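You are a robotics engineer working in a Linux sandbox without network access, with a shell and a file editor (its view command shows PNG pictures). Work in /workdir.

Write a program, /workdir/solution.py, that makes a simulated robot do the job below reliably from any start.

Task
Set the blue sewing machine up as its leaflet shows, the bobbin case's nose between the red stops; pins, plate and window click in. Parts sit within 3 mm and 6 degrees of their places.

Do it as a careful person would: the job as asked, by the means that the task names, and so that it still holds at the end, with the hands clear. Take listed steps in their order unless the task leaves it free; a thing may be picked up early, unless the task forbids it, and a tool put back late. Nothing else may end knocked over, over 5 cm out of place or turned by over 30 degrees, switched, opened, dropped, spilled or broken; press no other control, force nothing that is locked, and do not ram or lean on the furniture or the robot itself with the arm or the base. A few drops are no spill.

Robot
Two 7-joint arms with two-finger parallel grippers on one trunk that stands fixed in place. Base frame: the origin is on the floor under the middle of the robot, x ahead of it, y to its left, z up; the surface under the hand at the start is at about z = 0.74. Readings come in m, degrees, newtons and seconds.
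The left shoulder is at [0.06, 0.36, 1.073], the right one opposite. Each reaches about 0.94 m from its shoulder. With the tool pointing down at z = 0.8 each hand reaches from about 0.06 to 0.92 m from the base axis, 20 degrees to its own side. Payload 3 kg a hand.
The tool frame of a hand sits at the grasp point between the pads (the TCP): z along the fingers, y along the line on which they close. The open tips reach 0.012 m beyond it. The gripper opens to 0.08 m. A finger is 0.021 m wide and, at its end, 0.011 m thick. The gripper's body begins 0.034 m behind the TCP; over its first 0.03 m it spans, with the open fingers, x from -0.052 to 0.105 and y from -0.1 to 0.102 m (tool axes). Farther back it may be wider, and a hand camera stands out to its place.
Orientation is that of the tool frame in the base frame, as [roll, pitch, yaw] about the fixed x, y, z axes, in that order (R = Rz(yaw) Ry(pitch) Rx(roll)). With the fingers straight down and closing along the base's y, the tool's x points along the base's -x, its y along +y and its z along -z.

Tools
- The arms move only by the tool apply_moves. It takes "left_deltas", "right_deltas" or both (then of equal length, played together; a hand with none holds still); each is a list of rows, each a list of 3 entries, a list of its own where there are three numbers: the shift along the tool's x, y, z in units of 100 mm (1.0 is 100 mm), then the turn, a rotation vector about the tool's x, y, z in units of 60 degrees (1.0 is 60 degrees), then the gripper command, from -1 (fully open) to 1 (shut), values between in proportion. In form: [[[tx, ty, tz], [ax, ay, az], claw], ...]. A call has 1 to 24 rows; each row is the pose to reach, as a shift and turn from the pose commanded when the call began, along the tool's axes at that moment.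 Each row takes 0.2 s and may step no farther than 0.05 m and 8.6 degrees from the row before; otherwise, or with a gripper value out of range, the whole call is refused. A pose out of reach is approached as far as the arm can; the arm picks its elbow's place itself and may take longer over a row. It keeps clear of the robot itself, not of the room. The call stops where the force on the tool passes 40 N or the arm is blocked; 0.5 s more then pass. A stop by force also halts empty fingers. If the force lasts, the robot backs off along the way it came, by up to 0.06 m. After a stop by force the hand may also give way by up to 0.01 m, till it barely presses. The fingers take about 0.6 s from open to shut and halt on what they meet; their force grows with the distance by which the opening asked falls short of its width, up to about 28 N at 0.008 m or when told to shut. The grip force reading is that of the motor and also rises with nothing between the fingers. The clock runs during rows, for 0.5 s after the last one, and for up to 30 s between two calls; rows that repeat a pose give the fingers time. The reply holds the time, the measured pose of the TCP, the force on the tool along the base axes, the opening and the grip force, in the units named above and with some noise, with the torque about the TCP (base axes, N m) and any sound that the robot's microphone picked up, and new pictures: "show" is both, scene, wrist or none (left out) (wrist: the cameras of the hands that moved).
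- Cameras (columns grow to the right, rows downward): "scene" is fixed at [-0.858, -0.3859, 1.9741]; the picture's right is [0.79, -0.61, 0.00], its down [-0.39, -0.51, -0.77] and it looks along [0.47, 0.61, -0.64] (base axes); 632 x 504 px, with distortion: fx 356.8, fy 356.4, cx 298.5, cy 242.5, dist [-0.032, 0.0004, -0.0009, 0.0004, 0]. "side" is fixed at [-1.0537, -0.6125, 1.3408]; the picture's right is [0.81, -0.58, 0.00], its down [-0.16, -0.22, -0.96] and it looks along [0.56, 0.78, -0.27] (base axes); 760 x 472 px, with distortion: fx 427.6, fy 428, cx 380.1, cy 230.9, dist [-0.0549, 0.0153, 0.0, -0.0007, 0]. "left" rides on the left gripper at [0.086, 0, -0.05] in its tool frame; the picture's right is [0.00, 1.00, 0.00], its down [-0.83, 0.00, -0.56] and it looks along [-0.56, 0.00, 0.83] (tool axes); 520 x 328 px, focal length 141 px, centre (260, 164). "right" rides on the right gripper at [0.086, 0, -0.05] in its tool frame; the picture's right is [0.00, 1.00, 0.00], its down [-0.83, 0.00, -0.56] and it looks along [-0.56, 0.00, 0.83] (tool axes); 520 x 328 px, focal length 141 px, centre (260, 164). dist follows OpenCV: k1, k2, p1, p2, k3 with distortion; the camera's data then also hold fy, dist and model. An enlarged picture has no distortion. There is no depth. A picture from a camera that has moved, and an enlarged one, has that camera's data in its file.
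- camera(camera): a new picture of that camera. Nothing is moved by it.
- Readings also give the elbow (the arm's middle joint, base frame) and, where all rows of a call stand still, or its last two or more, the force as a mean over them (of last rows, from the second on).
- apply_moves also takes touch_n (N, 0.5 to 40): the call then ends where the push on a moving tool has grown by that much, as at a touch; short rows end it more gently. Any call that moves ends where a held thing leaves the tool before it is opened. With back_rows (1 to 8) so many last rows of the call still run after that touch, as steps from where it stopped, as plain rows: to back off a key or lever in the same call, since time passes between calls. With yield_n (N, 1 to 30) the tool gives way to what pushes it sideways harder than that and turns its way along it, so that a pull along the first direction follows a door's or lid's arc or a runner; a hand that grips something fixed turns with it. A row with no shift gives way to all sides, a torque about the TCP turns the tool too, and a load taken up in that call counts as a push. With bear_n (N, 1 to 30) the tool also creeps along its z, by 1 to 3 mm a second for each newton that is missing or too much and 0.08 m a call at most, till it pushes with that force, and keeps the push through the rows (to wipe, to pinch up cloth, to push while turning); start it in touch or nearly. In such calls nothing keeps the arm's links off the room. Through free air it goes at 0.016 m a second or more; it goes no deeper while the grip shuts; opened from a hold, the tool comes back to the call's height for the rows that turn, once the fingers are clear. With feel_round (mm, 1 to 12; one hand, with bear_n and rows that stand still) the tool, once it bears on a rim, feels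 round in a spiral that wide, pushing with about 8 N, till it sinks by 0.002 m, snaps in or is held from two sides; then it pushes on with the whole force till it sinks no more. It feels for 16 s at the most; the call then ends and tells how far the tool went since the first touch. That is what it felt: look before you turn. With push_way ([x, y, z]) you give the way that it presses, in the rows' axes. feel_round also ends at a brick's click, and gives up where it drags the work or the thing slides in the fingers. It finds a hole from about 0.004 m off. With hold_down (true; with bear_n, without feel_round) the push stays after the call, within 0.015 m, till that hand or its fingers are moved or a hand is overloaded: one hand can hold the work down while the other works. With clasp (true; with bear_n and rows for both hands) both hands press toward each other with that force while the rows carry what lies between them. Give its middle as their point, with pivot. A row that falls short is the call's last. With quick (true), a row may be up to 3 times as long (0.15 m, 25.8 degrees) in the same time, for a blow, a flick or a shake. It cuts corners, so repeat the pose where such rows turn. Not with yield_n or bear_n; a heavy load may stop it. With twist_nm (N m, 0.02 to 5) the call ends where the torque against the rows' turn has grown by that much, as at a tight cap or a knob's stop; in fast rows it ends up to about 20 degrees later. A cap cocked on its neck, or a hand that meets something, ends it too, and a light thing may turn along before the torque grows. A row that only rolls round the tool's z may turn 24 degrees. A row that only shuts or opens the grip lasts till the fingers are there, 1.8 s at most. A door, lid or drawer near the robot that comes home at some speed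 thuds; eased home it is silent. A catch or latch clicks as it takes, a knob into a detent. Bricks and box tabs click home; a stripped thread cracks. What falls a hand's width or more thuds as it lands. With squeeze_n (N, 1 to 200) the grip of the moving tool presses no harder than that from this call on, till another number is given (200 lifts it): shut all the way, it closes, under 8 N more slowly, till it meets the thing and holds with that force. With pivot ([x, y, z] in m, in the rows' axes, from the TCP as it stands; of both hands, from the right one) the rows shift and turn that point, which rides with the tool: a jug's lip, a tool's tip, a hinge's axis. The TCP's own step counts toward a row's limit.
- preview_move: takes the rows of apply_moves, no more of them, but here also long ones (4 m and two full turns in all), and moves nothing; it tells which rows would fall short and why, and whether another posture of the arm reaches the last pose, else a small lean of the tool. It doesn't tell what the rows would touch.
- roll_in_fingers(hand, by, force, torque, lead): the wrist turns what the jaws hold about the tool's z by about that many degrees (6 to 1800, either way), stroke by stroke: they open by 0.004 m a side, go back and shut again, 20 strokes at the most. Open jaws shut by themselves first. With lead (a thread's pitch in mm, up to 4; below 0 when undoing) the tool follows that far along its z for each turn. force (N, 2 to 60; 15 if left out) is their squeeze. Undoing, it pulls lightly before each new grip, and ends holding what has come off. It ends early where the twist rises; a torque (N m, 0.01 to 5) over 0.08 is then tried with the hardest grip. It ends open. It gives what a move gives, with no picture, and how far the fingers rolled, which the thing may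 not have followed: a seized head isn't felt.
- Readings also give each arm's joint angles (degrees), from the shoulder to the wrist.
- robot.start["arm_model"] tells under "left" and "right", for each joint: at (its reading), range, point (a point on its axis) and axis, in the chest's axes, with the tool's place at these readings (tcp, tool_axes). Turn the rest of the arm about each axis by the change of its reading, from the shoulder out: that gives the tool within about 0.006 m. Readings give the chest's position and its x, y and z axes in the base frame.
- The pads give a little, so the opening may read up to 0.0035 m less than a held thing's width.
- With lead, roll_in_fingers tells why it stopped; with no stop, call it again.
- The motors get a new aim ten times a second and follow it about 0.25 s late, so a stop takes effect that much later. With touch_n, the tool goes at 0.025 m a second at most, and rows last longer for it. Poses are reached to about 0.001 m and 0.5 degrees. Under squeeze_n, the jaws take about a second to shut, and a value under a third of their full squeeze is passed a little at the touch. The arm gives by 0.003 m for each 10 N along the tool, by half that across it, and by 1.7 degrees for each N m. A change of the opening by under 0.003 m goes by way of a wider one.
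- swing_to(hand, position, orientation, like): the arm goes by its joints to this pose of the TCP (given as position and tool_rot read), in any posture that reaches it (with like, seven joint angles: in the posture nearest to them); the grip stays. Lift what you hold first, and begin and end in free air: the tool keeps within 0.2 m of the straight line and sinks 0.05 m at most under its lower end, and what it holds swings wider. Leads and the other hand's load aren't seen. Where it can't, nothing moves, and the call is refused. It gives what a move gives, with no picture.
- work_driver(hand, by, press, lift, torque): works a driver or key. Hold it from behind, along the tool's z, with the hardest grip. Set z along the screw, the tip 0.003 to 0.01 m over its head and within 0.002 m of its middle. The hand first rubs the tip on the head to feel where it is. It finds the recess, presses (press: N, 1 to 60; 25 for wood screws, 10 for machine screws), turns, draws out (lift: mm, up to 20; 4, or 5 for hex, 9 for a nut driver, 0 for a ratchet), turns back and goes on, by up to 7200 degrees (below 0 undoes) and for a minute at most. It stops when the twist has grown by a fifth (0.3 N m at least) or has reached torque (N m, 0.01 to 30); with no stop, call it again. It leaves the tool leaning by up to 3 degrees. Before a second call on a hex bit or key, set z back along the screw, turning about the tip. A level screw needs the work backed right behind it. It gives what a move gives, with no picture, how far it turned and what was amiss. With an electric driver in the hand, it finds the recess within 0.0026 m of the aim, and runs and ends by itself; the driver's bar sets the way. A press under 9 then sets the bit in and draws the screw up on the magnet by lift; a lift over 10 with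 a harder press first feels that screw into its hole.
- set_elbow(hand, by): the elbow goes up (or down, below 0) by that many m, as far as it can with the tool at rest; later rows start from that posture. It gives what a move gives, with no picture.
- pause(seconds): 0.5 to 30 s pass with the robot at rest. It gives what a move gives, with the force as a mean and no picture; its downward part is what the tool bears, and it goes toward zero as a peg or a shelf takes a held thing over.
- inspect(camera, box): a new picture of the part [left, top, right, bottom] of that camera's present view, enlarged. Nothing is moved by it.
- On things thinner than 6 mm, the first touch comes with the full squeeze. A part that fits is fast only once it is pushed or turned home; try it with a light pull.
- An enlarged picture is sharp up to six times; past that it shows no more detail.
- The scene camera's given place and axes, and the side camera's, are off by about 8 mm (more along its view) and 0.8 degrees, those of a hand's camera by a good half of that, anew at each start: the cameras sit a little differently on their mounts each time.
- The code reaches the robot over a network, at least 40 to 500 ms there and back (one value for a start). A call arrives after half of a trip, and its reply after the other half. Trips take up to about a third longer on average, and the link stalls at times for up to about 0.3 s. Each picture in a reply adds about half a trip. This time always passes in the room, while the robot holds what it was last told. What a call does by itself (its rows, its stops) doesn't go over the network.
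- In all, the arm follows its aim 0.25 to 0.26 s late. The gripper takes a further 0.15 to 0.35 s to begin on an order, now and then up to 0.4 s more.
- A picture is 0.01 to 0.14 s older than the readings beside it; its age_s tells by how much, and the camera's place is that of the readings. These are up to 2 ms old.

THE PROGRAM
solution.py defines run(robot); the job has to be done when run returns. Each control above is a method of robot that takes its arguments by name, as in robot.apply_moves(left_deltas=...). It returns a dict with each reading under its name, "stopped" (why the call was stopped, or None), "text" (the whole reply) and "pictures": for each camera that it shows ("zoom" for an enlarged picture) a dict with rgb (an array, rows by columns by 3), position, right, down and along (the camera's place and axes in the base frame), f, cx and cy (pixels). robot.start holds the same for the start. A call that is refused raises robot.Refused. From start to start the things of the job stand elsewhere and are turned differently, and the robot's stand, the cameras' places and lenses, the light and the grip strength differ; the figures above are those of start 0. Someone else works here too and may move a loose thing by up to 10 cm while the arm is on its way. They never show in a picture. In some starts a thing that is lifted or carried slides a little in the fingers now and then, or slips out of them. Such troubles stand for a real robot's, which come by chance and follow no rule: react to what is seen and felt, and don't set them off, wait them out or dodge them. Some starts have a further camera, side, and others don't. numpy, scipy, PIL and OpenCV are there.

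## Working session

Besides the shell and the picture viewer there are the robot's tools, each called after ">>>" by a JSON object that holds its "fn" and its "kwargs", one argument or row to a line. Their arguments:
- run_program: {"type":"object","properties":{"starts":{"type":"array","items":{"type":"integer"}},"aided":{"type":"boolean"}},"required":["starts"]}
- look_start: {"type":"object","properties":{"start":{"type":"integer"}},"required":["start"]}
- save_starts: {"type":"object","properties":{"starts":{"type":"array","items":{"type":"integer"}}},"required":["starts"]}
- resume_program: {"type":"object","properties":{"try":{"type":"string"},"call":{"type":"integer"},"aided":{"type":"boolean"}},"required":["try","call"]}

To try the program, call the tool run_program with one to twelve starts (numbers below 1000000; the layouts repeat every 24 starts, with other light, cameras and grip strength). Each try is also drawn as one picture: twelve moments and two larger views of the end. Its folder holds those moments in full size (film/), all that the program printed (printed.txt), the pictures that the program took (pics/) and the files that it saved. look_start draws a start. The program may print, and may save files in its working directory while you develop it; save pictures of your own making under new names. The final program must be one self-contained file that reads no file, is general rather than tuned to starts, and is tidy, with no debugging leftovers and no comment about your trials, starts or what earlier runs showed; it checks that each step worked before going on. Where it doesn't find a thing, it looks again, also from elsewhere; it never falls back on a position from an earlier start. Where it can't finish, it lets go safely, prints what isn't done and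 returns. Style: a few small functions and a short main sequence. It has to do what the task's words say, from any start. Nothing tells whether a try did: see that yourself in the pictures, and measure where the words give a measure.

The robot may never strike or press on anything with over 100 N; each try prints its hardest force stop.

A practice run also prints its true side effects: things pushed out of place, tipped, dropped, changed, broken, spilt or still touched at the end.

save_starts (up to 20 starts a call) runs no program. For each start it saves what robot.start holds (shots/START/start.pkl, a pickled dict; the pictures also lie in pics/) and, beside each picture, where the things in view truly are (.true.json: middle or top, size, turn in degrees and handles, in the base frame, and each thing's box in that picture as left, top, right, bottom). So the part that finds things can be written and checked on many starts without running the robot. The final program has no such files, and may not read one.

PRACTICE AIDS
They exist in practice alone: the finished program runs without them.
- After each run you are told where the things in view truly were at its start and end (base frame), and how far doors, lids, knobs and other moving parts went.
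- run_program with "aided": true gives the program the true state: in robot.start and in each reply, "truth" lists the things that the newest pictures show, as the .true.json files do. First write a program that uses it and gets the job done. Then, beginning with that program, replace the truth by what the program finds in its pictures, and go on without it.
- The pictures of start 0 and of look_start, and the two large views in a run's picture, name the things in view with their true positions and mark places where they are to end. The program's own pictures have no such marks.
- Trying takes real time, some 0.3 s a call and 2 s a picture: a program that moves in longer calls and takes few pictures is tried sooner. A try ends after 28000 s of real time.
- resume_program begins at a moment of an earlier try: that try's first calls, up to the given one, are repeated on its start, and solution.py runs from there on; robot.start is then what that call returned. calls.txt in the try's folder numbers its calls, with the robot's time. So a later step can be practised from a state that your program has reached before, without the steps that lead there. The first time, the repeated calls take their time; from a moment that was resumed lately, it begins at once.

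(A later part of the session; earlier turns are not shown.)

```bash
cd /workdir && cat src/g_steps.py src/h_main.py && cat devlog.py d1.py sm.sh lg.sh build.sh
```

```text
# ---------------------------------------------------------------- the steps

@dataclass
class Step:
    """How one part is fitted."""
    name: str
    side: str
    seat: tuple           # in the machine's axes
    hold: Hold
    entry: float          # how high above the seat the part must come in
    leave: float          # and where the fingers let it go,
    gap: float            # opening this far a side
    ways: tuple = ()      # the ways to hold it there; if none are given, any that have room
    lean: float = 0       # of the part as it goes in
    shy: float = 0        # how far toward the robot it keeps on the way in
    press: Press = None
    clicks: bool = False
    inside: str = ""      # the part on which it is centred


INTO_WELL, CAMERA_UP = ((0, 27, (0, 0, 0)),), (-35, -27, -45)
ON_FELT = MACHINE_TOP + 4
PIN_BY_TOP = Hold(6, 79, (40, 30), gap=8)
PIN_BY_FOOT = Hold(6, 26, (60,), offsets=((5, 0, 0),))
LYING_PIN = Hold(6, 72, (-90, -82, -75), offsets=((2.7, 0, 0),), edge=-10.5)
PIN_PRESS = Press(94, tilt=10, sway=(1, 1, 0))
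FELT_BY_RIM = Hold(46, 0.3, (0, -5, -10), gap=4)
STEPS = [
    Step("hook", "left", (*WELL, WELL_FLOOR), Hold(42, 4.5, (27,), gap=4), 18, 9.5, 1.5, INTO_WELL,
         shy=2.5, press=Press(10, 14, drag=(-4, 0))),
    Step("bobbin case", "left", (*WELL, WELL_FLOOR + 4),
         Hold(30, 4.3, (27,), tuple(a + b for a in (0, 180) for b in range(-45, 46, 15)), gap=4, edge=5), 11, 3.2, 2.5, INTO_WELL,
         press=Press(10.6, 8, sway=(2, 2, 12))),
    Step("wound bobbin", "left", (*WELL, WELL_FLOOR + 6.8), Hold(20.4, 3.8, (27,), edge=5), 11, 4.3, 3, INTO_WELL,
         press=Press(11.2), inside="bobbin case"),
    # One finger goes into the plate's hole, the other onto its short edge.
    Step("plate", "left", (*WELL, LEDGE), Hold(25, 0.5, (27,), (0, 180), ((0, 28, 0), (0, -28, 0)), 4), 9, 5.3, 2,
         ((0, 27, (0, 28, 0)), (0, 27, (0, -28, 0))), press=Press(5, 36, sway=(2.5, 0, 0), drag=(0, 3.5)), clicks=True),
    Step("window", "left", (*WELL, LEDGE + 2.5), Hold(22, 3, (27,), (0, 180), edge=5), 6, 2.5, 4, INTO_WELL,
         press=Press(10, tilt=33), clicks=True),
    # The attachment leans forward, or the hand would meet the machine's arm.
    Step("attachment", "left", (*PEGS, BASE_TOP + 1.7), Hold(42.3, 42.6, (0, 10), (90, 270), ((30, 0, 0), (40, 0, 0))),
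         14, 6, 12, ((270, 10, (40, 0, 0)), (270, 0, (30, 0, 0))), lean=10, press=Press(51.9)),
    Step("right pin", "right", (*RIGHT_HOLE, MACHINE_TOP - 18), PIN_BY_FOOT, 21, 3, 6, press=PIN_PRESS, clicks=True),
    Step("left pin", "right", (*LEFT_HOLE, MACHINE_TOP - 18), PIN_BY_FOOT, 21, 3, 6, press=PIN_PRESS, clicks=True),
    Step("left felt", "right", (*LEFT_HOLE, MACHINE_TOP), FELT_BY_RIM, 79, 35, 4),
    Step("right felt", "right", (*RIGHT_HOLE, MACHINE_TOP), FELT_BY_RIM, 79, 35, 4),
    Step("spool", "right", (*RIGHT_HOLE, ON_FELT), Hold(27, 30, CAMERA_UP), 75, 1, 4),
    Step("cone", "right", (*LEFT_HOLE, ON_FELT), Hold(28, 75, CAMERA_UP), 75, 1, 4),
    Step("bare bobbin", "right", (*WINDER, MACHINE_TOP + 2.8), Hold(20.4, 2.4, CAMERA_UP), 19, 1, 4,
         press=Press(12, 10, yaw=60, sway=(1, 1, 0))),
    Step("spool holder", "right", (*RIGHT_HOLE, ON_FELT + 56.5), Hold(16, 3.9, CAMERA_UP), 18.5, 1, 4)]


def ways_in(arm, part, step, seat, hold):
    """The ways in which the arm can hold the part as it goes to its seat."""
    return dict.fromkeys(step.ways, 12) or ways(arm, part, raised(seat, step.leave + 8), hold,
                                                step.entry + 10 - step.leave)


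def take_pin(arm, pin, step, seat):
    """The handier hand takes the pin by its top. If that is the other hand, this one takes it over near its foot."""
    _, helper, by_top = handiest(arm.other, pin, PIN_BY_TOP)
    there = ways_in(arm, pin, step, seat, by_top) if helper is arm else ways(helper, pin, pin.pose, by_top)
    if not pick(helper, pin, by_top, there):
        raise Trouble(f"neither hand can get at the {pin.name}")
    if helper is not arm:
        there = ways_in(arm, pin, step, seat, step.hold)
        hand_over(helper, step.hold, step.hold.grip(*max(there, key=there.get)))


def bring(arm, part, step, seat):
    """Fetches the part and lets it go at its seat."""
    if part.shape is PIN and not is_lying(part.pose):
        take_pin(arm, part, step, seat)
    else:
        hold = LYING_PIN if part.shape is PIN else step.hold
        fetch(arm, part, hold, ways_in(arm, part, step, seat, hold))
    lower(arm, seat @ frame((-step.lean / 10, 0, 0), pitch=-step.lean), step.entry, step.leave, step.shy)
    let_go(arm, seat, step.gap, max(step.entry, part.shape.height) - step.hold.height - step.leave + 12)


def is_at(part, seat, within):
    """Whether the part is that near to its seat, and turned like it."""
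    period = part.shape.period
    error = (heading(inv(seat) @ part.pose) + period / 2) % period - period / 2 if period else 0
    x, y, z = (part.pose - seat)[:3, 3]
    return max(np.hypot(x, y), abs(z) / 3, abs(error) / 4) < within and not is_lying(part.pose)


def finish(arm, part, step, seat, clicks):
    """Makes sure that the part is home, by pressing on it, by a look or both."""
    if step.press and not (step.clicks and arm.clicks > clicks):
        press(arm, part, seat, step.press, clicks + step.clicks)
        part.pose = seat
    if part.shape is CASE:
        face(arm, part, arm.pose)
    if part.shape is CASE or not step.press:
        look_at(arm, part, 5)
        if not is_at(part, seat, 2):
            raise Trouble(f"the {part.name} does not sit right")


# ---------------------------------------------------------------- the main sequence

def set_aside(arm):
    """Sets the held thing down on a free place of the table; a pin is laid down."""
    posture = frame(yaw=heading(arm.held.pose))
    if arm.held.shape is PIN:
        posture = raised(PIN.postures[1], 14) @ frame(yaw=-bearing(arm.grip))
    for place, yaw in product(islice(free_places(arm.things, arm.held, [posture]), 8), (0, 45, -45, 90, -90, 180)):
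        place = arm.held.shape.turned(place, yaw)
        hand = place @ inv(arm.grip)
        if arm.clearance(hand) > 2 and arm.travel(raised(hand, 25), [hand]):
            return put_down(arm, place)
    raise Trouble(f"there is no place to set the {arm.held.name} down")


def withdraw(arm):
    """Empties the hand and parks it."""
    if arm.held and arm.width < 2:
        arm.held = None
    for _ in range(5):
        if arm.clearance(arm.pose) < 6 and arm.clearance(raised(arm.pose, 20)) >= arm.clearance(arm.pose) - 1:
            arm.touch(raised(arm.pose, 20), 8, 4)
    if arm.held:
        set_aside(arm)
    arm.park()


def recover(arm, trouble, *things):
    print(f"Trying again: {trouble}.")
    withdraw(arm)
    withdraw(arm.other)
    for thing in things:
        find_again(arm, thing)


def prepare(action, arm, *things):
    """Does something to the things that makes a later step possible; tries again if it goes wrong."""
    for _ in range(3):
        try:
            return action(arm, *things)
        except Trouble as trouble:
            recover(arm, trouble, *things[::-1])


def carry_out(arm, part, step, seat):
    """Does one step. If something goes wrong, finds the part anew and tries again."""
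    clicks, refit, part.seat = arm.clicks, False, seat
    for _ in range(5):
        try:
            if refit or not is_at(part, seat, 4 if step.press else 2):
                refit = False
                bring(arm, part, step, seat)
            refit = True
            return finish(arm, part, step, seat, clicks)
        except Trouble as trouble:
            recover(arm, trouble, part)
    raise Trouble(f"the {part.name} could not be fitted")


def seat_of(step, parts):
    seat = parts["machine"].pose @ frame(step.seat)
    return moved(seat, (parts[step.inside].pose - seat)[:3, 3] * (1, 1, 0)) if step.inside else seat


def run(robot):
    things, steps = [], list(STEPS)
    arms = {side: Arm(robot, side, things) for side in ("left", "right")}
    arms["left"].other, arms["right"].other = arms["right"], arms["left"]
    try:
        parts = find_parts(arms["left"], arms["right"])
        prepare(clear_well, arms["left"], parts["cone"])
        for step in STEPS:
            if step.name == "right pin":
                prepare(push_out, arms["right"], parts["spool"], parts["cone"])
            carry_out(arms[step.side], parts[step.name], step, seat_of(step, parts))
            steps.remove(step)
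    except Trouble as trouble:
        print(f"Stopped: {trouble}. Not fitted: {', '.join(step.name for step in steps)}.")
    for arm in arms.values():
        try:
            withdraw(arm)
        except Trouble as trouble:
            print(f"The {arm.side} hand stays where it is: {trouble}.")
import pickle as _pk, time as _time, builtins as _bi, traceback as _tb
np.set_printoptions(suppress=True, linewidth=170, precision=2)
_log = open('log.txt', 'w')
def print(*a):
    a = [round(float(x), 2) if isinstance(x, (float, np.floating)) else x for x in a]
    _bi.print(*a, file=_log, flush=True)
    if str(a[0]).startswith(('Stopped', 'The ')): _bi.print(*a)
class Spy:
    "logs every picture with its readings"
    def __init__(s, r, n=0): s.r, s.n, s.start, s.Refused, s.last = r, n, r.start, r.Refused, r.start
    def __getattr__(s, name):
        def call(**kw):
            rep = getattr(s.r, name)(**kw); s.n += 1
            if 'left_position' in rep: s.last = rep
            for k, p in rep.get('pictures', {}).items():
                arm = ARMS.get(kw.get('camera', k))
                extra = dict(mount=arm.mount, things={t.name: t.pose for t in arm.things}, held=arm.held and arm.held.name) if arm else {}
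                _pk.dump(dict(p, cam=kw.get('camera', k), rep={a: b for a, b in s.last.items() if a != 'pictures'}, truth=rep.get('truth'), **extra), open(f'p{s.n:04d}.pkl', 'wb'))
                print(f'   [{s.n}] pic')
            note = ' / '.join(l for l in rep['text'].split('\n') if not l.startswith(('clock', 'left_', 'right_', 'chest', 'left joints', 'right joints', 'truth', 'stops so far', 'hardest press')))
            if name not in ('inspect', 'camera') and note and not (name == 'preview_move' and 'short' not in note): print(f'   [{s.n}] ' + note.replace('the force on the tool changed by as much as was asked', 'touch').split('; the commanded')[0][:200])
            if 'passed its limit' in rep['text'] or 'blocked' in rep['text']:
                for k in ('left', 'right'):
                    if k + '_deltas' in kw: print('   at', 1000 * np.array(rep[k + '_position']), rep[k + '_tool_rot'], 'F', rep[k + '_force'], 'T', rep[k + '_wrist_torque'], 'J', rep[k + '_joint angles'], 'E', rep[k + '_elbow'])
            return rep
        return call
ARMS = {}
_init = Arm.__init__
def _new(self, robot, side, things): _init(self, robot, side, things); ARMS[side] = self
Arm.__init__ = _new
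def dump(name):
    left, right = ARMS['left'], ARMS['right']; robot = left.robot
    left.robot = right.robot = None
    _pk.dump((left, right, robot.n), open(f"ck_{name.replace(' ', '')}.pkl", "wb"))
    left.robot = right.robot = robot
    print(f"== {name}: call {robot.n}, clock {robot.last['clock']:.0f}, cpu {_time.process_time():.0f}")
def restore(path, robot):
    left, right, n = _pk.load(open(path, "rb"))
    robot = Spy(robot, n)
    for arm in left, right: arm.robot = robot; arm.note(robot.start); ARMS[arm.side] = arm
    return left, right, {t.name: t for t in left.things}
import sys as _sys, types as _types
_m = _sys.modules.setdefault('sol', _types.ModuleType('sol'))
for _c in (Arm, Thing, Shape, Hold): _c.__module__ = 'sol'; setattr(_m, _c.__name__, _c)
SHAPES = {k: v for k, v in globals().items() if isinstance(v, Shape)}
Shape.__reduce__ = lambda s: (_shape, ([k for k, v in SHAPES.items() if v is s][0],))
def _shape(k): return SHAPES[k]
_shape.__module__ = 'sol'; _m._shape = _shape
_carry_out, _run = carry_out, run
def carry_out(arm, part, *a):
    dump(part.name); _carry_out(arm, part, *a)
_free = prepare
def prepare(*a):
    dump('push' if a[0] is push_out else 'clear'); _free(*a)
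def run(robot):
    _run(Spy(robot)); dump('end')
def resume(robot, run, name, last=None):
    left, right, T = restore(f"/workdir/runs/{run}/ck_{name.replace(' ', '')}.pkl", robot)
    names = [s.name for s in STEPS]
    try:
        if name == 'push': prepare(push_out, right, T['spool'], T['cone']); name = 'right pin'
        for step in STEPS[names.index(name):names.index(last) + 1 if last else None]:
            carry_out(ARMS[step.side], T[step.name], step, seat_of(step, T))
    except Trouble as trouble: print('Stopped:', trouble)
    withdraw(left); withdraw(right); dump('end')
#!/bin/bash
# sm.sh run : one line per step
python3 - "$@" <<'P'
import sys,re,glob
for d in sorted(glob.glob(f'/workdir/runs/{sys.argv[1]}*'),key=lambda d:int(d.split('start')[1])):
    print('--',d.split('/')[-1])
    t=open(d+'/log.txt').read()
    for part in re.split(r'^== ',t,flags=re.M)[1:]:
        L=part.split('\n'); name=L[0].split(':')[0]; call=re.search(r'call (\d+), clock (\d+)',L[0]); o=f'{name[-9:]:9s} {call[1]:>3s} '
        for l in L[1:]:
            n=[round(float(x),1) for x in re.findall(r'-?\d+\.?\d*',l)]
            if l.startswith('  measure'): o+=f'm{np3(n)} ' if 0 else f'm({n[0]:g},{n[1]:g},{n[2]:g};{n[3]:g};{l.split()[-1]}) '
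            elif l.startswith('  held'): o+=f'h({n[1]:g}>{n[2]:g};{n[4]:g},{n[5]:g},{n[6]:g}) '
            elif l.startswith('  lowered'): o+=f'L({n[0]:g},{n[1]:g},{n[2]:g}) '
            elif l.startswith('  pressed'): o+=f'P({n[2]:g}) '
            elif l.startswith('  put down'): o+='PUT '
            elif l.startswith(('Trying','Stopped')): o+='!!'+l.split(': ',1)[1][:60]+' '
            elif l.startswith('spot'): o+='s'+' '.join(l.split()[-4:])+' '
            if 'heard' in l: o+=l.split('heard: ')[1].split(' /')[0].upper()+' '
            if 'N' in l and 'passed' in l: o+='FORCE '
        print(o)
P
#!/bin/bash
# lg.sh run from [to] : part of a log without the noise
awk -v a="== $2" -v b="== ${3:-zzzz}" 'index($0,a)==1{p=1} index($0,b)==1{p=0} p' runs/$1/log.txt | grep -v -E "^ +\[[0-9]+\] (stopped in row [0-9]+ \([a-z]+ hand\): touch)$" | awk '/^ +\[[0-9]+\] pic$/{printf "%s", $1; next} {print}' | cut -c1-${W:-170}
#!/bin/bash
cd /workdir; cat src/*.py > main.py; cat main.py ${@} > solution.py; python3 -m py_compile solution.py
```

>>> {"fn": "run_program", "kwargs": {
  "starts": [112,117,119]
}}

```text
start 112: the program ran to its end; ended at 1405 s after 605 calls; force stops 0; side effects: none; picture: runs/055_start112/film.png
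truly, at the start (base frame, m): rotary hook middle [0.51, 0.028, 0.746], turned -134.0 degrees; bobbin case middle [0.58, 0.054, 0.746], turned -51.0 degrees; wound bobbin middle [0.522, 0.096, 0.746], turned 66.0 degrees; bare bobbin middle [0.568, 0.273, 0.746], turned -128.0 degrees; flat-bed attachment middle [0.802, 0.201, 0.766], turned -89.0 degrees; spool felt middle [0.696, 0.148, 0.755], turned -90.0 degrees; spool felt middle [0.695, 0.078, 0.755], turned -90.0 degrees; sewing cone middle [0.597, -0.035, 0.788], turned 21.0 degrees; thread spool middle [0.819, -0.09, 0.768], turned -120.0 degrees; spool holder middle [0.617, 0.181, 0.746], turned -40.0 degrees; hook plate middle [0.696, 0.283, 0.755], turned -90.0 degrees; bobbin window middle [0.696, 0.203, 0.758], turned -90.0 degrees; spool pin middle [0.792, 0.04, 0.793], turned -92.0 degrees; spool pin middle [0.791, -0.015, 0.793], turned -92.0 degrees; blue sewing machine stitch dial middle [0.665, -0.362, 0.875], turned to 0.0 degrees (shut 0.0, open 240.0); blue sewing machine middle [0.658, -0.25, 0.869], turned -90.0 degrees
truly, at the end (base frame, m): rotary hook middle [0.64, -0.146, 0.793], turned -2.0 degrees; bobbin case middle [0.644, -0.146, 0.797], turned -89.0 degrees; wound bobbin middle [0.639, -0.147, 0.8], turned 169.0 degrees; bare bobbin middle [0.568, 0.273, 0.746], turned -128.0 degrees; flat-bed attachment middle [0.585, -0.176, 0.786], turned -90.0 degrees; spool felt middle [0.71, -0.23, 0.982], turned 78.0 degrees; spool felt middle [0.709, -0.31, 0.982], turned -60.0 degrees; sewing cone middle [0.588, -0.042, 0.788], turned -155.0 degrees; thread spool middle [0.721, -0.034, 0.753], turned -93.0 degrees; spool holder middle [0.617, 0.181, 0.746], turned -40.0 degrees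; hook plate middle [0.64, -0.145, 0.81], turned -90.0 degrees; bobbin window middle [0.64, -0.145, 0.815], turned -90.0 degrees; spool pin middle [0.71, -0.309, 1.009], turned 70.0 degrees; spool pin middle [0.71, -0.23, 1.01], turned 151.0 degrees; blue sewing machine handwheel middle [0.708, -0.424, 0.925], turned to -0.0 degrees (shut 0.0, open 360.0); blue sewing machine stitch dial middle [0.665, -0.362, 0.875], turned to 0.0 degrees (shut 0.0, open 240.0)
truly, parts that move: blue sewing machine stitch dial turns from 0 (shut) to 240 (open) degrees: 0 at the start, 0 to 0 on the way, 0 at the end; blue sewing machine handwheel turns from 0 (shut) to 360 (open) degrees: 0 at the start, 0 to 0 on the way, -0 at the end
Stopped: the spool could not be fitted. Not fitted: spool, cone, bare bobbin, spool holder.

start 117: the program ran to its end; ended at 898 s after 473 calls; force stops 0; side effects: none; picture: runs/055_start117/film.png
truly, at the start (base frame, m): rotary hook middle [0.593, 0.292, 0.746], turned -119.0 degrees; bobbin case middle [0.581, 0.004, 0.746], turned -73.0 degrees; wound bobbin middle [0.55, 0.12, 0.746], turned -57.0 degrees; bare bobbin middle [0.596, 0.222, 0.746], turned 150.0 degrees; flat-bed attachment middle [0.787, 0.179, 0.766], turned -87.0 degrees; spool felt middle [0.684, 0.103, 0.755], turned -94.0 degrees; spool felt middle [0.68, 0.033, 0.755], turned -94.0 degrees; sewing cone middle [0.574, -0.073, 0.788], turned -121.0 degrees; thread spool middle [0.795, 0.051, 0.768], turned -42.0 degrees; spool holder middle [0.602, 0.067, 0.746], turned 73.0 degrees; hook plate middle [0.692, 0.237, 0.755], turned -94.0 degrees; bobbin window middle [0.687, 0.158, 0.758], turned -94.0 degrees; spool pin middle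 [0.808, -0.072, 0.793], turned -68.0 degrees; spool pin middle [0.829, -0.123, 0.793], turned -68.0 degrees; blue sewing machine stitch dial middle [0.665, -0.412, 0.875], turned to 0.0 degrees (shut 0.0, open 240.0); blue sewing machine handwheel middle [0.708, -0.474, 0.925], turned to 0.0 degrees (shut 0.0, open 360.0)
truly, at the end (base frame, m): rotary hook middle [0.639, -0.196, 0.793], turned -149.0 degrees; bobbin case middle [0.645, -0.196, 0.797], turned -89.0 degrees; wound bobbin middle [0.64, -0.196, 0.8], turned -67.0 degrees; bare bobbin middle [0.697, -0.428, 0.989], turned -126.0 degrees; flat-bed attachment middle [0.585, -0.225, 0.786], turned -90.0 degrees; spool felt middle [0.71, -0.36, 0.982], turned -62.0 degrees; spool felt middle [0.71, -0.28, 0.982], turned -130.0 degrees; sewing cone middle [0.709, -0.28, 1.032], turned -91.0 degrees; thread spool middle [0.71, -0.36, 1.012], turned 45.0 degrees; spool holder middle [0.71, -0.36, 1.046], turned -139.0 degrees; hook plate middle [0.64, -0.195, 0.81], turned -90.0 degrees; bobbin window middle [0.64, -0.195, 0.815], turned -91.0 degrees; spool pin middle [0.71, -0.36, 1.01], turned 165.0 degrees; spool pin middle [0.71, -0.28, 1.009], turned 151.0 degrees; blue sewing machine handwheel middle [0.708, -0.474, 0.925], turned to -0.0 degrees (shut 0.0, open 360.0); blue sewing machine stitch dial middle [0.665, -0.412, 0.875], turned to 0.0 degrees (shut 0.0, open 240.0)
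truly, parts that move: blue sewing machine stitch dial turns from 0 (shut) to 240 (open) degrees: 0 at the start, 0 to 0 on the way, 0 at the end; blue sewing machine handwheel turns from 0 (shut) to 360 (open) degrees: 0 at the start, 0 to 0 on the way, -0 at the end

start 119: the program ran to its end; ended at 763 s after 464 calls; force stops 0; side effects: none; picture: runs/055_start119/film.png
truly, at the start (base frame, m): rotary hook middle [0.627, 0.26, 0.746], turned 48.0 degrees; bobbin case middle [0.63, 0.019, 0.746], turned -77.0 degrees; wound bobbin middle [0.612, 0.194, 0.746], turned -73.0 degrees; bare bobbin middle [0.661, 0.197, 0.746], turned -102.0 degrees; flat-bed attachment middle [0.904, 0.323, 0.766], turned -115.0 degrees; spool felt middle [0.783, 0.211, 0.755], turned -83.0 degrees; spool felt middle [0.791, 0.141, 0.755], turned -83.0 degrees; sewing cone middle [0.612, 0.408, 0.788], turned 168.0 degrees; thread spool middle [0.662, 0.149, 0.768], turned 79.0 degrees; spool holder middle [0.718, 0.022, 0.746], turned -125.0 degrees; hook plate middle [0.766, 0.345, 0.755], turned -83.0 degrees; bobbin window middle [0.776, 0.266, 0.758], turned -83.0 degrees; spool pin middle [0.905, 0.123, 0.793], turned -118.0 degrees; spool pin middle [0.88, 0.074, 0.793], turned -118.0 degrees; blue sewing machine stitch dial middle [0.765, -0.312, 0.875], turned to 0.0 degrees (shut 0.0, open 240.0); blue sewing machine middle [0.758, -0.2, 0.869], turned -90.0 degrees
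truly, at the end (base frame, m): rotary hook middle [0.739, -0.095, 0.793], turned 165.0 degrees; bobbin case middle [0.744, -0.096, 0.797], turned -90.0 degrees; wound bobbin middle [0.74, -0.096, 0.8], turned -68.0 degrees; bare bobbin middle [0.661, 0.197, 0.746], turned -102.0 degrees; flat-bed attachment middle [0.685, -0.125, 0.786], turned 90.0 degrees; spool felt middle [0.81, -0.181, 0.982], turned -165.0 degrees; spool felt middle [0.81, -0.26, 0.982], turned -129.0 degrees; sewing cone middle [0.612, 0.408, 0.788], turned 168.0 degrees; thread spool middle [0.736, -0.268, 0.84], turned 128.0 degrees; spool holder middle [0.718, 0.022, 0.746], turned -125.0 degrees; hook plate middle [0.74, -0.095, 0.81], turned -90.0 degrees; bobbin window middle [0.74, -0.095, 0.815], turned -90.0 degrees; spool pin middle [0.81, -0.18, 1.009], turned 61.0 degrees; spool pin middle [0.81, -0.26, 1.01], turned 61.0 degrees; blue sewing machine handwheel middle [0.808, -0.374, 0.925], turned to -0.0 degrees (shut 0.0, open 360.0); blue sewing machine stitch dial middle [0.765, -0.312, 0.875], turned to 0.0 degrees (shut 0.0, open 240.0)
truly, parts that move: blue sewing machine stitch dial turns from 0 (shut) to 240 (open) degrees: 0 at the start, 0 to 0 on the way, 0 at the end; blue sewing machine handwheel turns from 0 (shut) to 360 (open) degrees: 0 at the start, 0 to 0 on the way, -0 at the end
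Stopped: the spool was not found. Not fitted: spool, cone, bare bobbin, spool holder.
```

```bash
cd /workdir && ./sm.sh 055
```

```text
-- 055_start112
clear      60 m(0.8,-0.1,0;0;0.93) h(0.5>0.9;0.5,-0.6,-0) PUT 
hook       78 m(0.3,-0.6,0;-0;0.86) h(0.1>0.5;-0.2,-0.7,1) L(-2.3,-0.4,10.5) L(0.4,-0.3,11.3) P(0) 
bbin case 107 m(0.8,-0.9,0;0;0.86) h(0.6>0.8;0.8,-1.1,-0.6) PUT m(-2.4,-0.1,0;1;0.92) h(0.3>0.3;0,0,0) L(0.5,-0.7,8.2) L(-0.7,-0.8,1.9) L(-0.7,-0.2,2.1) P(1.7) P(1.6) P(1.7) P(-0.2) m(-0.4,0.7,0;33.5;0.7) !!the bobbin case does not sit right. m(-1.2,1,0;33;0.83) m(0.8,-0.4,0;0.5;0.76) !!the fingers missed the bobbin case. m(-2.3,-2.1,0;31;0.84) m(0.5,-0,0;-0;0.78) h(0.5>0.5;0,0,0) PUT m(1.1,-2.4,0;7.5;0.92) h(0.4>0.4;0,0,0) L(-0.3,0,2.5) P(0.1) m(-0,-0.5,0;1;0.74) 
nd bobbin 242 m(0.6,0.1,0;0;0.88) !!the fingers missed the wound bobbin. s6.] 0.44[-103. 288. 6.] m(0.7,-0.7,0;0;0.91) m(-0.2,0.3,0;-0;0.92) h(0.4>0.4;0,0,0) L(-0.3,1,5) L(-0.4,-1,5.4) P(0) 
plate     289 m(0.1,-0.6,0;0.1;0.98) h(0.3>0.3;0,0,0) L(0.5,0.5,5) SNAP P(-0.5) 
window    314 m(1.1,-0.3,0;0;0.92) h(0.1>0.1;0,0,0) !!the window slipped out of the fingers. m(0.9,-0.4,0;0;0.93) SNAP P(0.2) 
ttachment 343 m(1.9,0.2,0;0.1;0.74) h(0.5>0.5;0,0,0) L(0.5,0.6,6.1) P(-0.1) 
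push      371 m(-0.6,0.1,0;-0;0.95) h(0.8>0.8;0,0,0) m(9,9,9;9;0.55) m(9,9,9;9;0.55) m(9,9,9;9;0.55) h(0.8>0.8;0,0,0) PUT 
right pin 411 m(-0.3,-0.8,0;-0;0.84) h(0.3>0.3;0,0,0) h(0.6>0.7;-1.4,0.6,-1.8) L(0.2,-0.1,13.2) SNAP L(-0.1,-0.1,-0.2) 
left pin  452 m(0.1,0.6,0;-0;0.85) h(0.4>0.7;-0.3,-1.1,0.6) h(0.6>0.6;0,0,0) L(0.5,-0.2,5.1) SNAP L(-0.1,-0.2,0.8) 
left felt 493 m(0.2,-0.2,0;-0;0.91) h(0.8>0.8;0,0,0) L(-0.6,0.7,74.2) L(1.6,2.1,27.9) L(-0.4,0.1,29.9) m(0.2,-0.2,0;-0;0.91) 
ight felt 517 m(0.1,-0.3,0;-0;0.92) h(0.6>0.8;1.1,0.3,-0.3) L(0.1,0.8,32.6) m(-0.5,0.3,0;-0;0.9) 
spool     539 m(-3.4,-14.7,0;-0;0.88) !!the left hand has no clear way to [749. -67. 831.]. s0.89[ 91. 184. 28.] m(-0.6,-0.4,0;0;0.89) m(0.1,-0.6,0;0;0.95) !!the spool slipped out of the fingers. s0.59[ 62. 216. 14.]L m(-1,0.5,0;0;0.73) !!neither hand can get at the spool. s0.75[ 62. 216. 14.]L m(56,-2.4,0;0;0.73) !!neither hand can get at the spool. s0.46[ 56. 216. 14.]L m(55.3,-2.1,0;-0;0.74) !!neither hand can get at the spool. s0.46[ 55. 217. 14.]L m(56.2,-2.5,0;-0;0.76) !!the spool could not be fitted. Not fitted: spool, cone, bare 
end       605 
-- 055_start117
clear      60 
hook       60 m(-0.7,-0.3,0;0;0.9) h(0.3>0.5;0.7,-1.4,0.4) L(-1.6,1.4,8.9) L(0.3,-0.3,9) P(0.1) 
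bbin case  88 m(-0.9,0.2,0;-0.5;0.9) h(0.6>0.6;0,0,0) PUT m(0.3,-1.6,0;9.5;0.94) h(0.5>0.5;0,0,0) L(-0.8,0.6,2.9) L(0.1,-1,3.9) P(-0.2) m(-0.1,-1.4,0;2.5;0.71) 
nd bobbin 135 m(1.1,-0.8,0;0;0.82) h(0.4>0.4;0,0,0) L(-0.3,-0.6,8.2) L(-3.1,2.9,4.9) L(0.5,-0.7,4.8) P(-0.5) 
plate     164 m(-0.9,-0.1,0;0.3;0.96) h(0.6>0.6;0,0,0) L(0.9,0.7,5.1) L(-0.4,0.5,4.9) SNAP P(-0.8) 
window    192 m(0.7,0.1,0;0.5;0.92) h(0.2>0.2;0,0,0) L(-0.7,0.6,1.2) SNAP P(0.1) 
ttachment 219 m(1.2,0.7,0;-0.8;0.74) h(0.4>0.4;0,0,0) L(0.3,0.2,6.8) P(-0.1) 
push      248 
right pin 248 m(-0.4,1.3,0;-0;0.84) h(-0>-0;0,0,0) h(0.5>0.5;0,0,0) L(0.5,-0.9,14.5) SNAP L(0.2,-0.2,0.8) 
left pin  284 m(-0.1,0.7,0;-0;0.76) h(0.1>0.1;0,0,0) h(0.6>0.6;0,0,0) L(0,-0.3,6.4) SNAP L(-0.1,-0.1,0) 
left felt 327 m(-1,0.3,0;0;0.92) h(0.8>0.8;0,0,0) L(0.7,-0.1,33.8) m(-0,-0.5,0;0;0.92) 
ight felt 347 m(0.6,0.9,0;-0;0.93) h(0.8>0.8;0,0,0) L(1.4,-1.7,34.1) L(-1,0.9,34.9) m(-0.5,0.7,0;0;0.88) 
spool     372 m(-0.9,0.4,0;0;0.99) h(0.7>0.8;0.2,0.3,-0.2) L(-0.2,-0.5,2.4) m(-0.5,-0.3,0;0;0.85) 
cone      394 m(-0.1,0.1,0;-0;0.99) h(0.9>0.9;0,0,0) L(-1,0,-0.1) m(-1,-0.6,0;0;0.97) 
re bobbin 418 m(0,0,0;0;0.91) h(0.4>0.6;-0,-0.8,0.6) L(-0.6,-0.3,0.4) P(-0.1) 
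ol holder 444 m(-0.3,0.3,0;0;0.94) h(0.7>0.8;0.1,1.1,2.1) L(0.7,-0.9,16.5) L(2.3,1.6,1.1) L(-0.1,0,2) m(-0.4,0.1,0;0;0.81) 
end       473 
-- 055_start119
clear      60 
hook       60 m(-0.3,0.6,0;-0;0.84) h(0.1>0.4;0.9,-0,0.8) L(-2.4,0.5,10.1) L(0.2,-0.3,11.4) P(-0.1) 
bbin case  86 m(0.2,-0.1,0;-0.5;0.96) h(0.4>0.4;0,0,0) L(0.4,-0.1,4.5) P(-0.2) m(-0.6,-0,0;-0.5;0.71) 
nd bobbin 114 m(-0.4,0.7,0;0;0.84) h(0.4>0.4;0,0,0) L(0.5,0.3,8) L(3.6,0.4,4.7) L(-0,-0.5,5.4) P(0) 
plate     140 m(-0.1,-0.2,0;-0.4;0.96) h(0.5>0.5;0,0,0) L(0.1,1.4,5.1) L(0.4,-0.7,5.8) SNAP P(-0.4) 
window    166 m(0,-0.3,0;-0.5;0.92) h(0.1>0.1;0,0,0) L(-0.4,0.2,1.3) SNAP P(-0.2) 
ttachment 192 m(0.5,0.2,0;1.5;0.73) h(-0>0.2;-2.8,1.7,-4.8) PUT m(-6.3,-3.5,0;-1.2;0.79) h(0.6>0.6;0,0,0) L(0.3,-0.9,6.2) P(0) 
push      238 
right pin 238 m(-1.7,-0.1,0;-0;0.89) h(0.5>0.5;0,0,0) h(0.5>0.6;-0.9,0.4,-1) L(0.1,-0,5.4) SNAP L(-0.2,-0.2,0.8) 
left pin  276 m(-1.9,-0.4,0;-0;0.86) h(0.6>0.6;0,0,0) h(0.6>0.6;0,0,0) L(0.1,-0,16.1) SNAP L(0.8,-0,0.3) 
left felt 316 m(0.3,0,0;0;0.93) h(0.5>0.8;0.3,-1.3,-0.2) PUT m(-0.2,1.5,0;-0;0.99) h(0>0.9;3.2,0,0.4) L(-0.2,-0.2,35.2) m(-0.7,-0.2,-0.7;-0;0.87) 
ight felt 359 m(0.1,-0.5,0;0;0.93) h(0.8>0.8;0,0,0) PUT m(0.1,-0.5,0;-0;0.99) h(0.8>0.8;0,0,0) L(-0.3,-0.2,33.7) m(0,0.1,0;-0;0.94) 
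spool     402 m(0.2,-0.3,0;-0;0.99) THUD !!the spool slipped out of the fingers. sspot spool sspot spool sspot spool sspot spool sspot spool sspot spool sspot spool sspot spool sspot spool sspool 0.40[261. 291. 28.] sspot spool sspot spool sspot spool sspot spool !!the spool was not found. Not fitted: spool, cone, bare bobbi 
end       464 
```

```bash
cd /workdir && W=220 ./lg.sh 055_start112 push "right pin"; W=220 ./lg.sh 055_start112 spool "end"; W=220 ./lg.sh 055_start119 spool end
```

```text
== push: call 371, clock 775, cpu 90
  right way (0, -15, (0, 0, 0)) 12.0 (0, -15, (0, 0, 0)) 12
[376]  measure cone [-0.56  0.07  0.  ] -0.0 0.95
  width 26.7
[383]  held 26.7 agree 0.81 0.81 shift 0 [0. 0. 0.] [-0.  0.  0.]
  shove 7.29 [144.36 -10.59  -8.75  30.58]
  shove 8.62 [157.71  -9.04   1.33  28.56]
[390]  measure spool 9 9 9 9 0.55
  shove 8.58 [158.15  -6.81   2.43  27.92]
  shove 10.67 [172.26 -12.98   4.57  27.64]
[395]  measure spool 9 9 9 9 0.55
  shove 11.98 [186.23  -8.67   8.56  27.01]
  shove 11.46 [180.13 -14.83   6.47  27.22]
[401]  measure spool 9 9 9 9 0.55
[407]  held 26.7 agree 0.82 0.82 shift 0 [0. 0. 0.] [ 0. -0. -0.]
  put down [-0.62 -0.25 -0.3 ]
== spool: call 539, clock 1233, cpu 172
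  left way (270, 27, (0, 0, 0)) 6.6 (285, 27, (0, 0, 0)) 10.2
[545]  measure spool [ -3.44 -14.7    0.  ] -0.0 0.88
Trying again: the left hand has no clear way to [749. -67. 831.].
[550]spot spool 0.89[ 91. 184.  28.]
[553]  measure spool [-0.64 -0.39  0.  ] 0.0 0.89
  left way (610, np.float64(40.22358768199282), (np.float64(0.7989812375362788), np.float64(0.3525992416869297), np.float64(0.0))) 6.9 (280, np.float64(40.22358768199282), (np.float64(0.7989812375362788), np.float64(0.35
[558]  measure spool [ 0.15 -0.56  0.  ] 0.0 0.95
  width 27.8
   [567] stopped in row 8 (left hand): the held thing left the tool
Trying again: the spool slipped out of the fingers.
[573]spot spool 0.59[ 62. 216.  14.]L
[578]  measure spool [-0.99  0.52  0.  ] 0.0 0.73
Trying again: neither hand can get at the spool.
[583]spot spool 0.75[ 62. 216.  14.]L
[586]  measure spool [56.   -2.42  0.  ] 0.0 0.73
Trying again: neither hand can get at the spool.
[592]spot spool 0.74[ 62. 216.  14.]L 0.46[ 56. 216.  14.]L
[595]  measure spool [55.27 -2.12  0.  ] -0.0 0.74
Trying again: neither hand can get at the spool.
[600]spot spool 0.74[ 62. 216.  14.]L 0.46[ 55. 217.  14.]L
[603]  measure spool [56.25 -2.54  0.  ] -0.0 0.76
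Stopped: the spool could not be fitted. Not fitted: spool, cone, bare bobbin, spool holder.
== spool: call 402, clock 682, cpu 70
  right way (165, -35, (0, 0, 0)) 12.0 (180, -35, (0, 0, 0)) 12.0
[405]  measure spool [ 0.19 -0.3   0.  ] -0.0 0.99
  width 28.1
   [413] heard: thud / stopped in row 20 (right hand): the held thing left the tool
Trying again: the spool slipped out of the fingers.
[421]spot spool
[424]spot spool
[427]spot spool
[430]spot spool
[433]spot spool
[436]spot spool
[439]spot spool
[444]spot spool
[447]spot spool
[450]spot spool 0.40[261. 291.  28.]
[453]spot spool
[456]spot spool
[459]spot spool
[462]spot spool
Stopped: the spool was not found. Not fitted: spool, cone, bare bobbin, spool holder.
```

View /workdir/runs/055_start119/film.png

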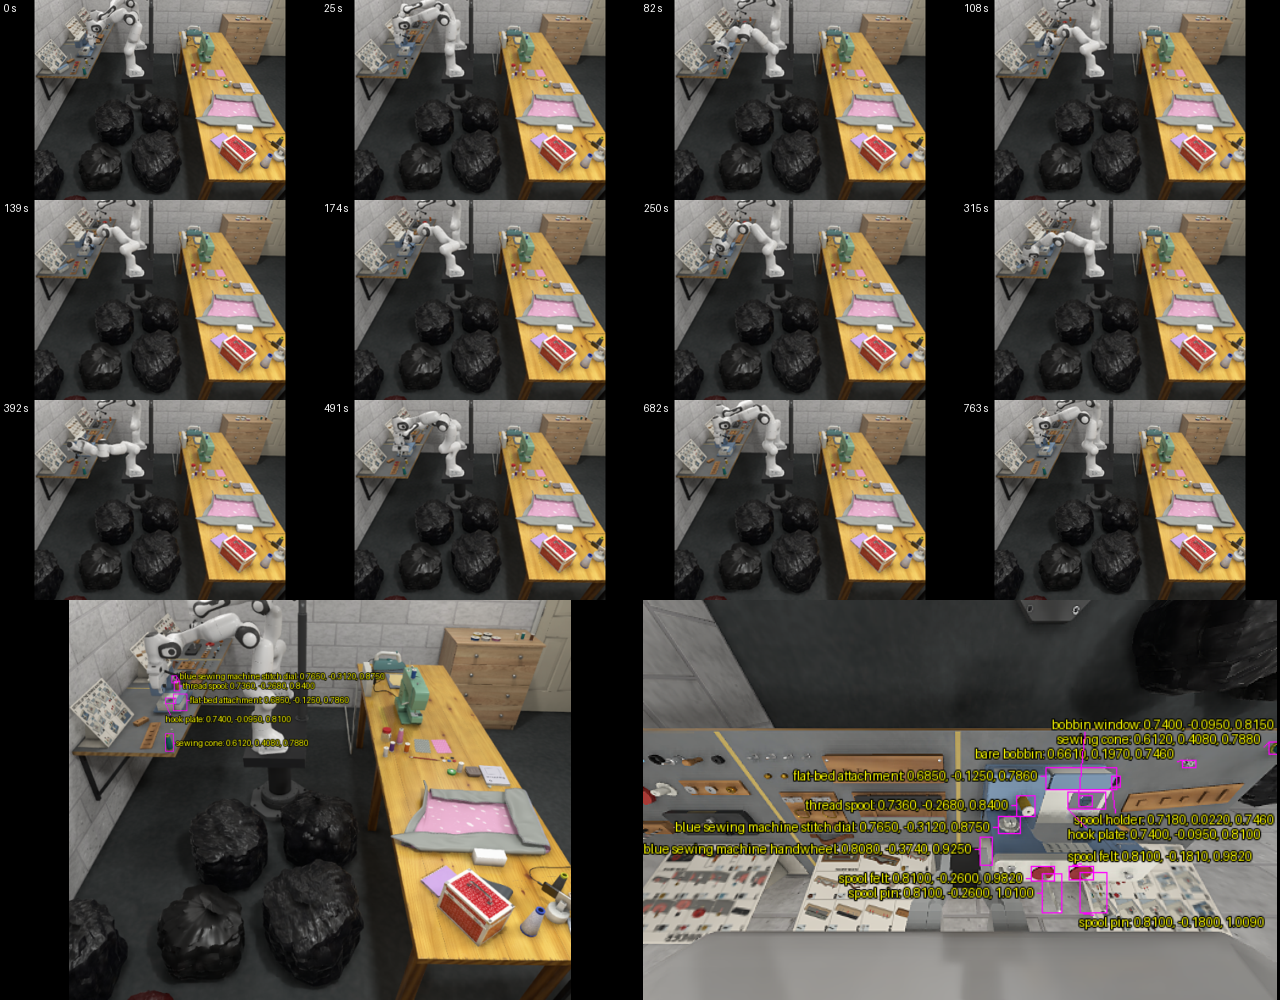

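View /workdir/runs/055_start112/film.png

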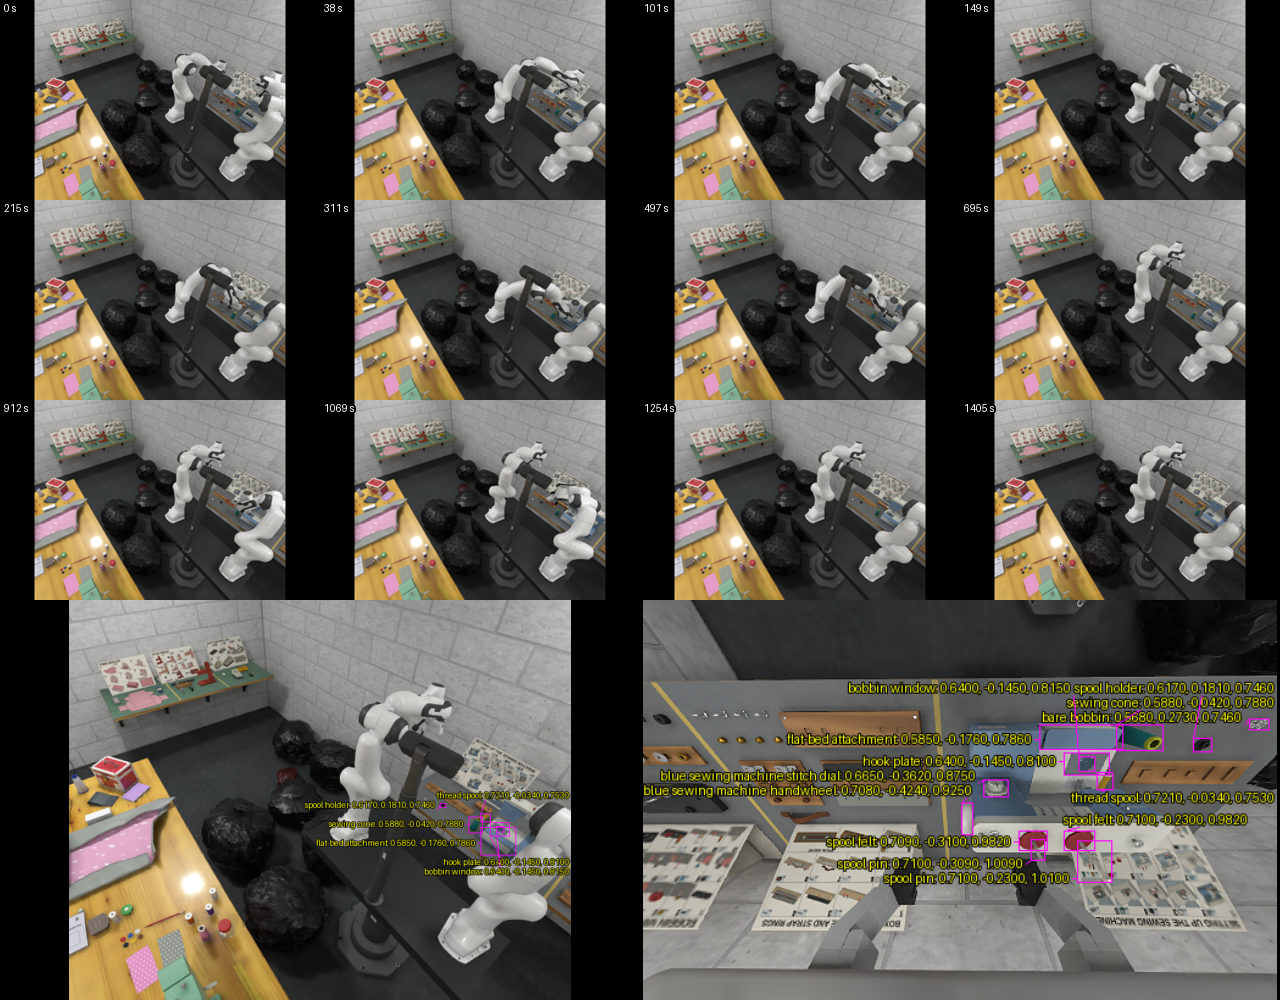

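```bash
cd /workdir && cat ov.py dbg.py drop.py dr.sh; ls runs/055_start119/*.pkl | tail -22
```

```text
"ov.py run:n:thing ... : crops with the noted pose (green) and, for held things, the best fit (magenta)"
import sys
from dbg import *
import main
SH=dict(PARTS,**{'left pin':PIN,'right pin':PIN})
def load(run,n): return dict(pickle.load(open(glob.glob(f'runs/{run}')[0]+f'/p{int(n):04d}.pkl','rb')),n=int(n))
def pads_of(p):
    half=1000*p['rep'][p['cam']+'_gripper_width']/2+.5
    return [Thing("", Shape([box(-9, 9, half, half + 15, -34, 12), box(-9, 9, -half - 15, -half, -34, 12)]), tcp(p))]
def paint(v,items,label,scale=1.0):
    im=np.clip(v.rgb*min(2,150/np.percentile(v.rgb,90)),0,255).astype(np.uint8)[...,::-1]
    im=cv2.resize(im,None,fx=scale,fy=scale,interpolation=cv2.INTER_CUBIC)
    for (shape,pose,oth),c in zip(items,((0,255,0),(255,0,255),(0,255,255))):
        for u,w in (v.project(at(pose,outline(v,shape,pose,oth)[:,:3]))+.5)*scale-.5:
            if abs(u)<1e4 and abs(w)<1e4: cv2.circle(im,(int(u*16),int(w*16)),12,c,-1,cv2.LINE_AA,4)
    im=im[::-1,::-1]; h,w=im.shape[:2]; im=im[:,int(w*.13):int(w*.87)].copy(); cv2.putText(im,label,(3,14),0,.5,(0,255,255),1); return im
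if __name__=='__main__':
    ims=[]
    for a in sys.argv[1:]:
        run,n,*name=a.split(':'); p=load(run.replace('_','_start'),n); v=V(p,p['mount']); name=(name or [p['held']])[0]; items=[]
        if name:
            name=[k for k in SH if k.startswith(name) or k.endswith(name)][0]; sh,pose=SH[name],p['things'][name]
            if pose is None: pass
            elif p['held']==name: o=pads_of(p); items=[(sh,pose,o),(sh,best_fit(v,sh,pose,tcp(p),o),o)]
            else: items=[(sh,pose,())]
        ims.append(cv2.resize(paint(v,items,a),(385,328)))
    tile(ims,min(4,len(ims)))
"dev helpers"
import pickle,cv2,numpy as np
from main import *
def metre_mount(f):
    m=np.load(f); return np.r_[m[:3]*1000,np.degrees(m[3:])]
def draw(view,items,scale=2,flip=True,label=None):
    im=np.clip(view.rgb,0,255).astype(np.uint8)[...,::-1]
    im=cv2.resize(im,None,fx=scale,fy=scale,interpolation=cv2.INTER_CUBIC)
    for shape,pose in items:
        e=outline(view,shape,pose)
        for u,v in (view.project(at(pose,e[:,:3]))+.5)*scale-.5:
            if abs(u)<1e4 and abs(v)<1e4: cv2.circle(im,(int(u*16),int(v*16)),12,(0,255,0),-1,cv2.LINE_AA,4)
    if flip: im=im[::-1,::-1].copy()
    if label: cv2.putText(im,label,(3,14),0,.5,(0,255,255),1)
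    return im
def tile(ims,cols,out='v/a.png'):
    ims=list(ims)
    while len(ims)%cols: ims.append(ims[0]*0)
    cv2.imwrite(out,np.vstack([np.hstack(ims[i:i+cols]) for i in range(0,len(ims),cols)]))
def load_pic(run,n):
    import json,glob
    f=glob.glob(f'{run}/pics/{n:03d}_*.json')[0]
    d=json.load(open(f)); d['rgb']=cv2.imread(f[:-5]+'.png')[...,::-1]
    return d
import glob
np.set_printoptions(suppress=True,linewidth=170,precision=2)
LAY=pickle.load(open('/workdir/layouts.pkl','rb'))
def pics(run):
    return [dict(pickle.load(open(f,'rb')),n=int(f[-8:-4])) for f in sorted(glob.glob(run+'/p[0-9]*.pkl'))]
def tcp(p):
    k=p['cam']; r,pp,y=p['rep'][k+'_tool_rot']; return frame(1000*np.array(p['rep'][k+'_position']),y,pp,r)
def V(p,m=np.zeros(6)): return View(p,tcp(p),m)
def state(name):
    import sys,types,main
    m=sys.modules.setdefault('sol',types.ModuleType('sol'))
    for c in ('Arm','Thing','Shape','Hold'): setattr(m,c,getattr(main,c))
    m._shape=lambda k:getattr(main,k)
    return pickle.load(open(f'/workdir/ck/{name}.pkl','rb'))
def ck(run,name):
    import sys,types,main
    m=sys.modules.setdefault('sol',types.ModuleType('sol'))
    for c in ('Arm','Thing','Shape','Hold'): setattr(m,c,getattr(main,c))
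    m._shape=lambda k:getattr(main,k)
    L,R,n=pickle.load(open(f'/workdir/runs/{run}/ck_{name}.pkl','rb')); return L,R,{t.name:t for t in L.things}
import os, random
_R = random.Random(int(1e4 * abs(np.sum(np.array([0.1])))))
TODO, SEEN = set(), {}
_go = Arm.go
def _drop_go(self, *waypoints, step=35, **kw):
    if self.held and self.held.name in TODO and _R.random() < (0.25 if len(waypoints) == 1 else 0.65):
        t = self.held; TODO.discard(t.name)
        poses = self.between([self.pose, *waypoints], step); poses += poses[-1:] * 5
        n = _R.randrange(0, len(poses) - 5)
        if n > 18: self.play(poses[:n - 18]); poses, n = poses[n - 18:], 18
        rows = self.rows(poses[:n + 5])
        for r in rows[self.side + '_deltas'][n:]: r[2] = float(np.clip(1 - (self.width + 5) / 40, -1, 1))
        self.note(self.robot.apply_moves(**rows, show='none')); self.held = None
        self.robot.pause(seconds=1); self.set_opening(0); SEEN.clear()
        print('DROP', t.name, at(inv(self.things[0].pose), t.pose[:3, 3]).round())
        self.robot.camera(camera='scene')
        raise Trouble(f"the {t.name} slipped out of the fingers")
    _go(self, *waypoints, step=step, **kw)
Arm.go = _drop_go
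_getattr = Spy.__getattr__
def _ga(s, name):
    f = _getattr(s, name)
    def call(**kw):
        rep = f(**kw)
        if rep.get('pictures'):
            for x in rep.get('truth') or []: SEEN[x['name'], x.get('id', round(x['centre'][0], 2) if 'felt' in x['name'] or x['name'] == 'spool pin' else 0)] = x
        return rep
    return call
Spy.__getattr__ = _ga
KEY = {'hook': 'rotary', 'plate': 'hook plate', 'spool': 'thread spool', 'holder': 'holder', 'pin': 'spool pin'}
_find_again = find_again
def find_again(arm, thing):
    try: _find_again(arm, thing)
    finally:
        M = inv(arm.things[0].pose); last = thing.name.split()[-1]; key = thing.name if last == 'bobbin' else KEY.get(last, last)
        print('FOUND', thing.name, None if thing.pose is None else (at(M, thing.middle).round().tolist(), round(np.degrees(np.arccos(np.clip(thing.pose[2, 2], -1, 1))))),
              'TRUE', [(at(M, 1000 * np.array(x['centre'])).round().tolist(), x.get('tilt')) for (n, _), x in SEEN.items() if key in n and 'block' not in n])
_carry2 = carry_out
def carry_out(arm, part, step, seat):
    _R.seed(int(arm.robot.start['left_position'][0] * 1e4) + len(part.name) * 977 + SEED + sum(map(ord, part.name)))
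    if not WHICH or part.name in WHICH: TODO.add(part.name)
    try: _carry2(arm, part, step, seat)
    except Trouble as trouble:
        print('Stopped:', trouble)
        if part.pose is None: part.pose = raised(seat, -2000)
        for a in (arm, arm.other):
            try: withdraw(a)
            except Trouble as trouble: print('Stopped:', trouble); raise
SEED, WHICH = 0, ()
#!/bin/bash
for d in runs/$1*; do echo "-- $d"; grep -E "^(DROP|FOUND|Stopped|Trying|Traceback)" $d/log.txt | grep -v slipped | sed -E 's/Trying again: /  !/; s/\.0//g; s/np.float64//g; s/FOUND [a-z ]+/ F/; s/the (left |right |wound |bare |bobbin |spool )?[a-z]+\.$//' | awk '/^DROP/{n=0} {if(n++<'${N:-5}' || /^Stopped/)print}' | cut -c1-${W:-130}; done
runs/055_start119/p0349.pkl
runs/055_start119/p0359.pkl
runs/055_start119/p0365.pkl
runs/055_start119/p0374.pkl
runs/055_start119/p0383.pkl
runs/055_start119/p0392.pkl
runs/055_start119/p0402.pkl
runs/055_start119/p0405.pkl
runs/055_start119/p0421.pkl
runs/055_start119/p0424.pkl
runs/055_start119/p0427.pkl
runs/055_start119/p0430.pkl
runs/055_start119/p0433.pkl
runs/055_start119/p0436.pkl
runs/055_start119/p0439.pkl
runs/055_start119/p0444.pkl
runs/055_start119/p0447.pkl
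runs/055_start119/p0450.pkl
runs/055_start119/p0453.pkl
runs/055_start119/p0456.pkl
runs/055_start119/p0459.pkl
runs/055_start119/p0462.pkl
```

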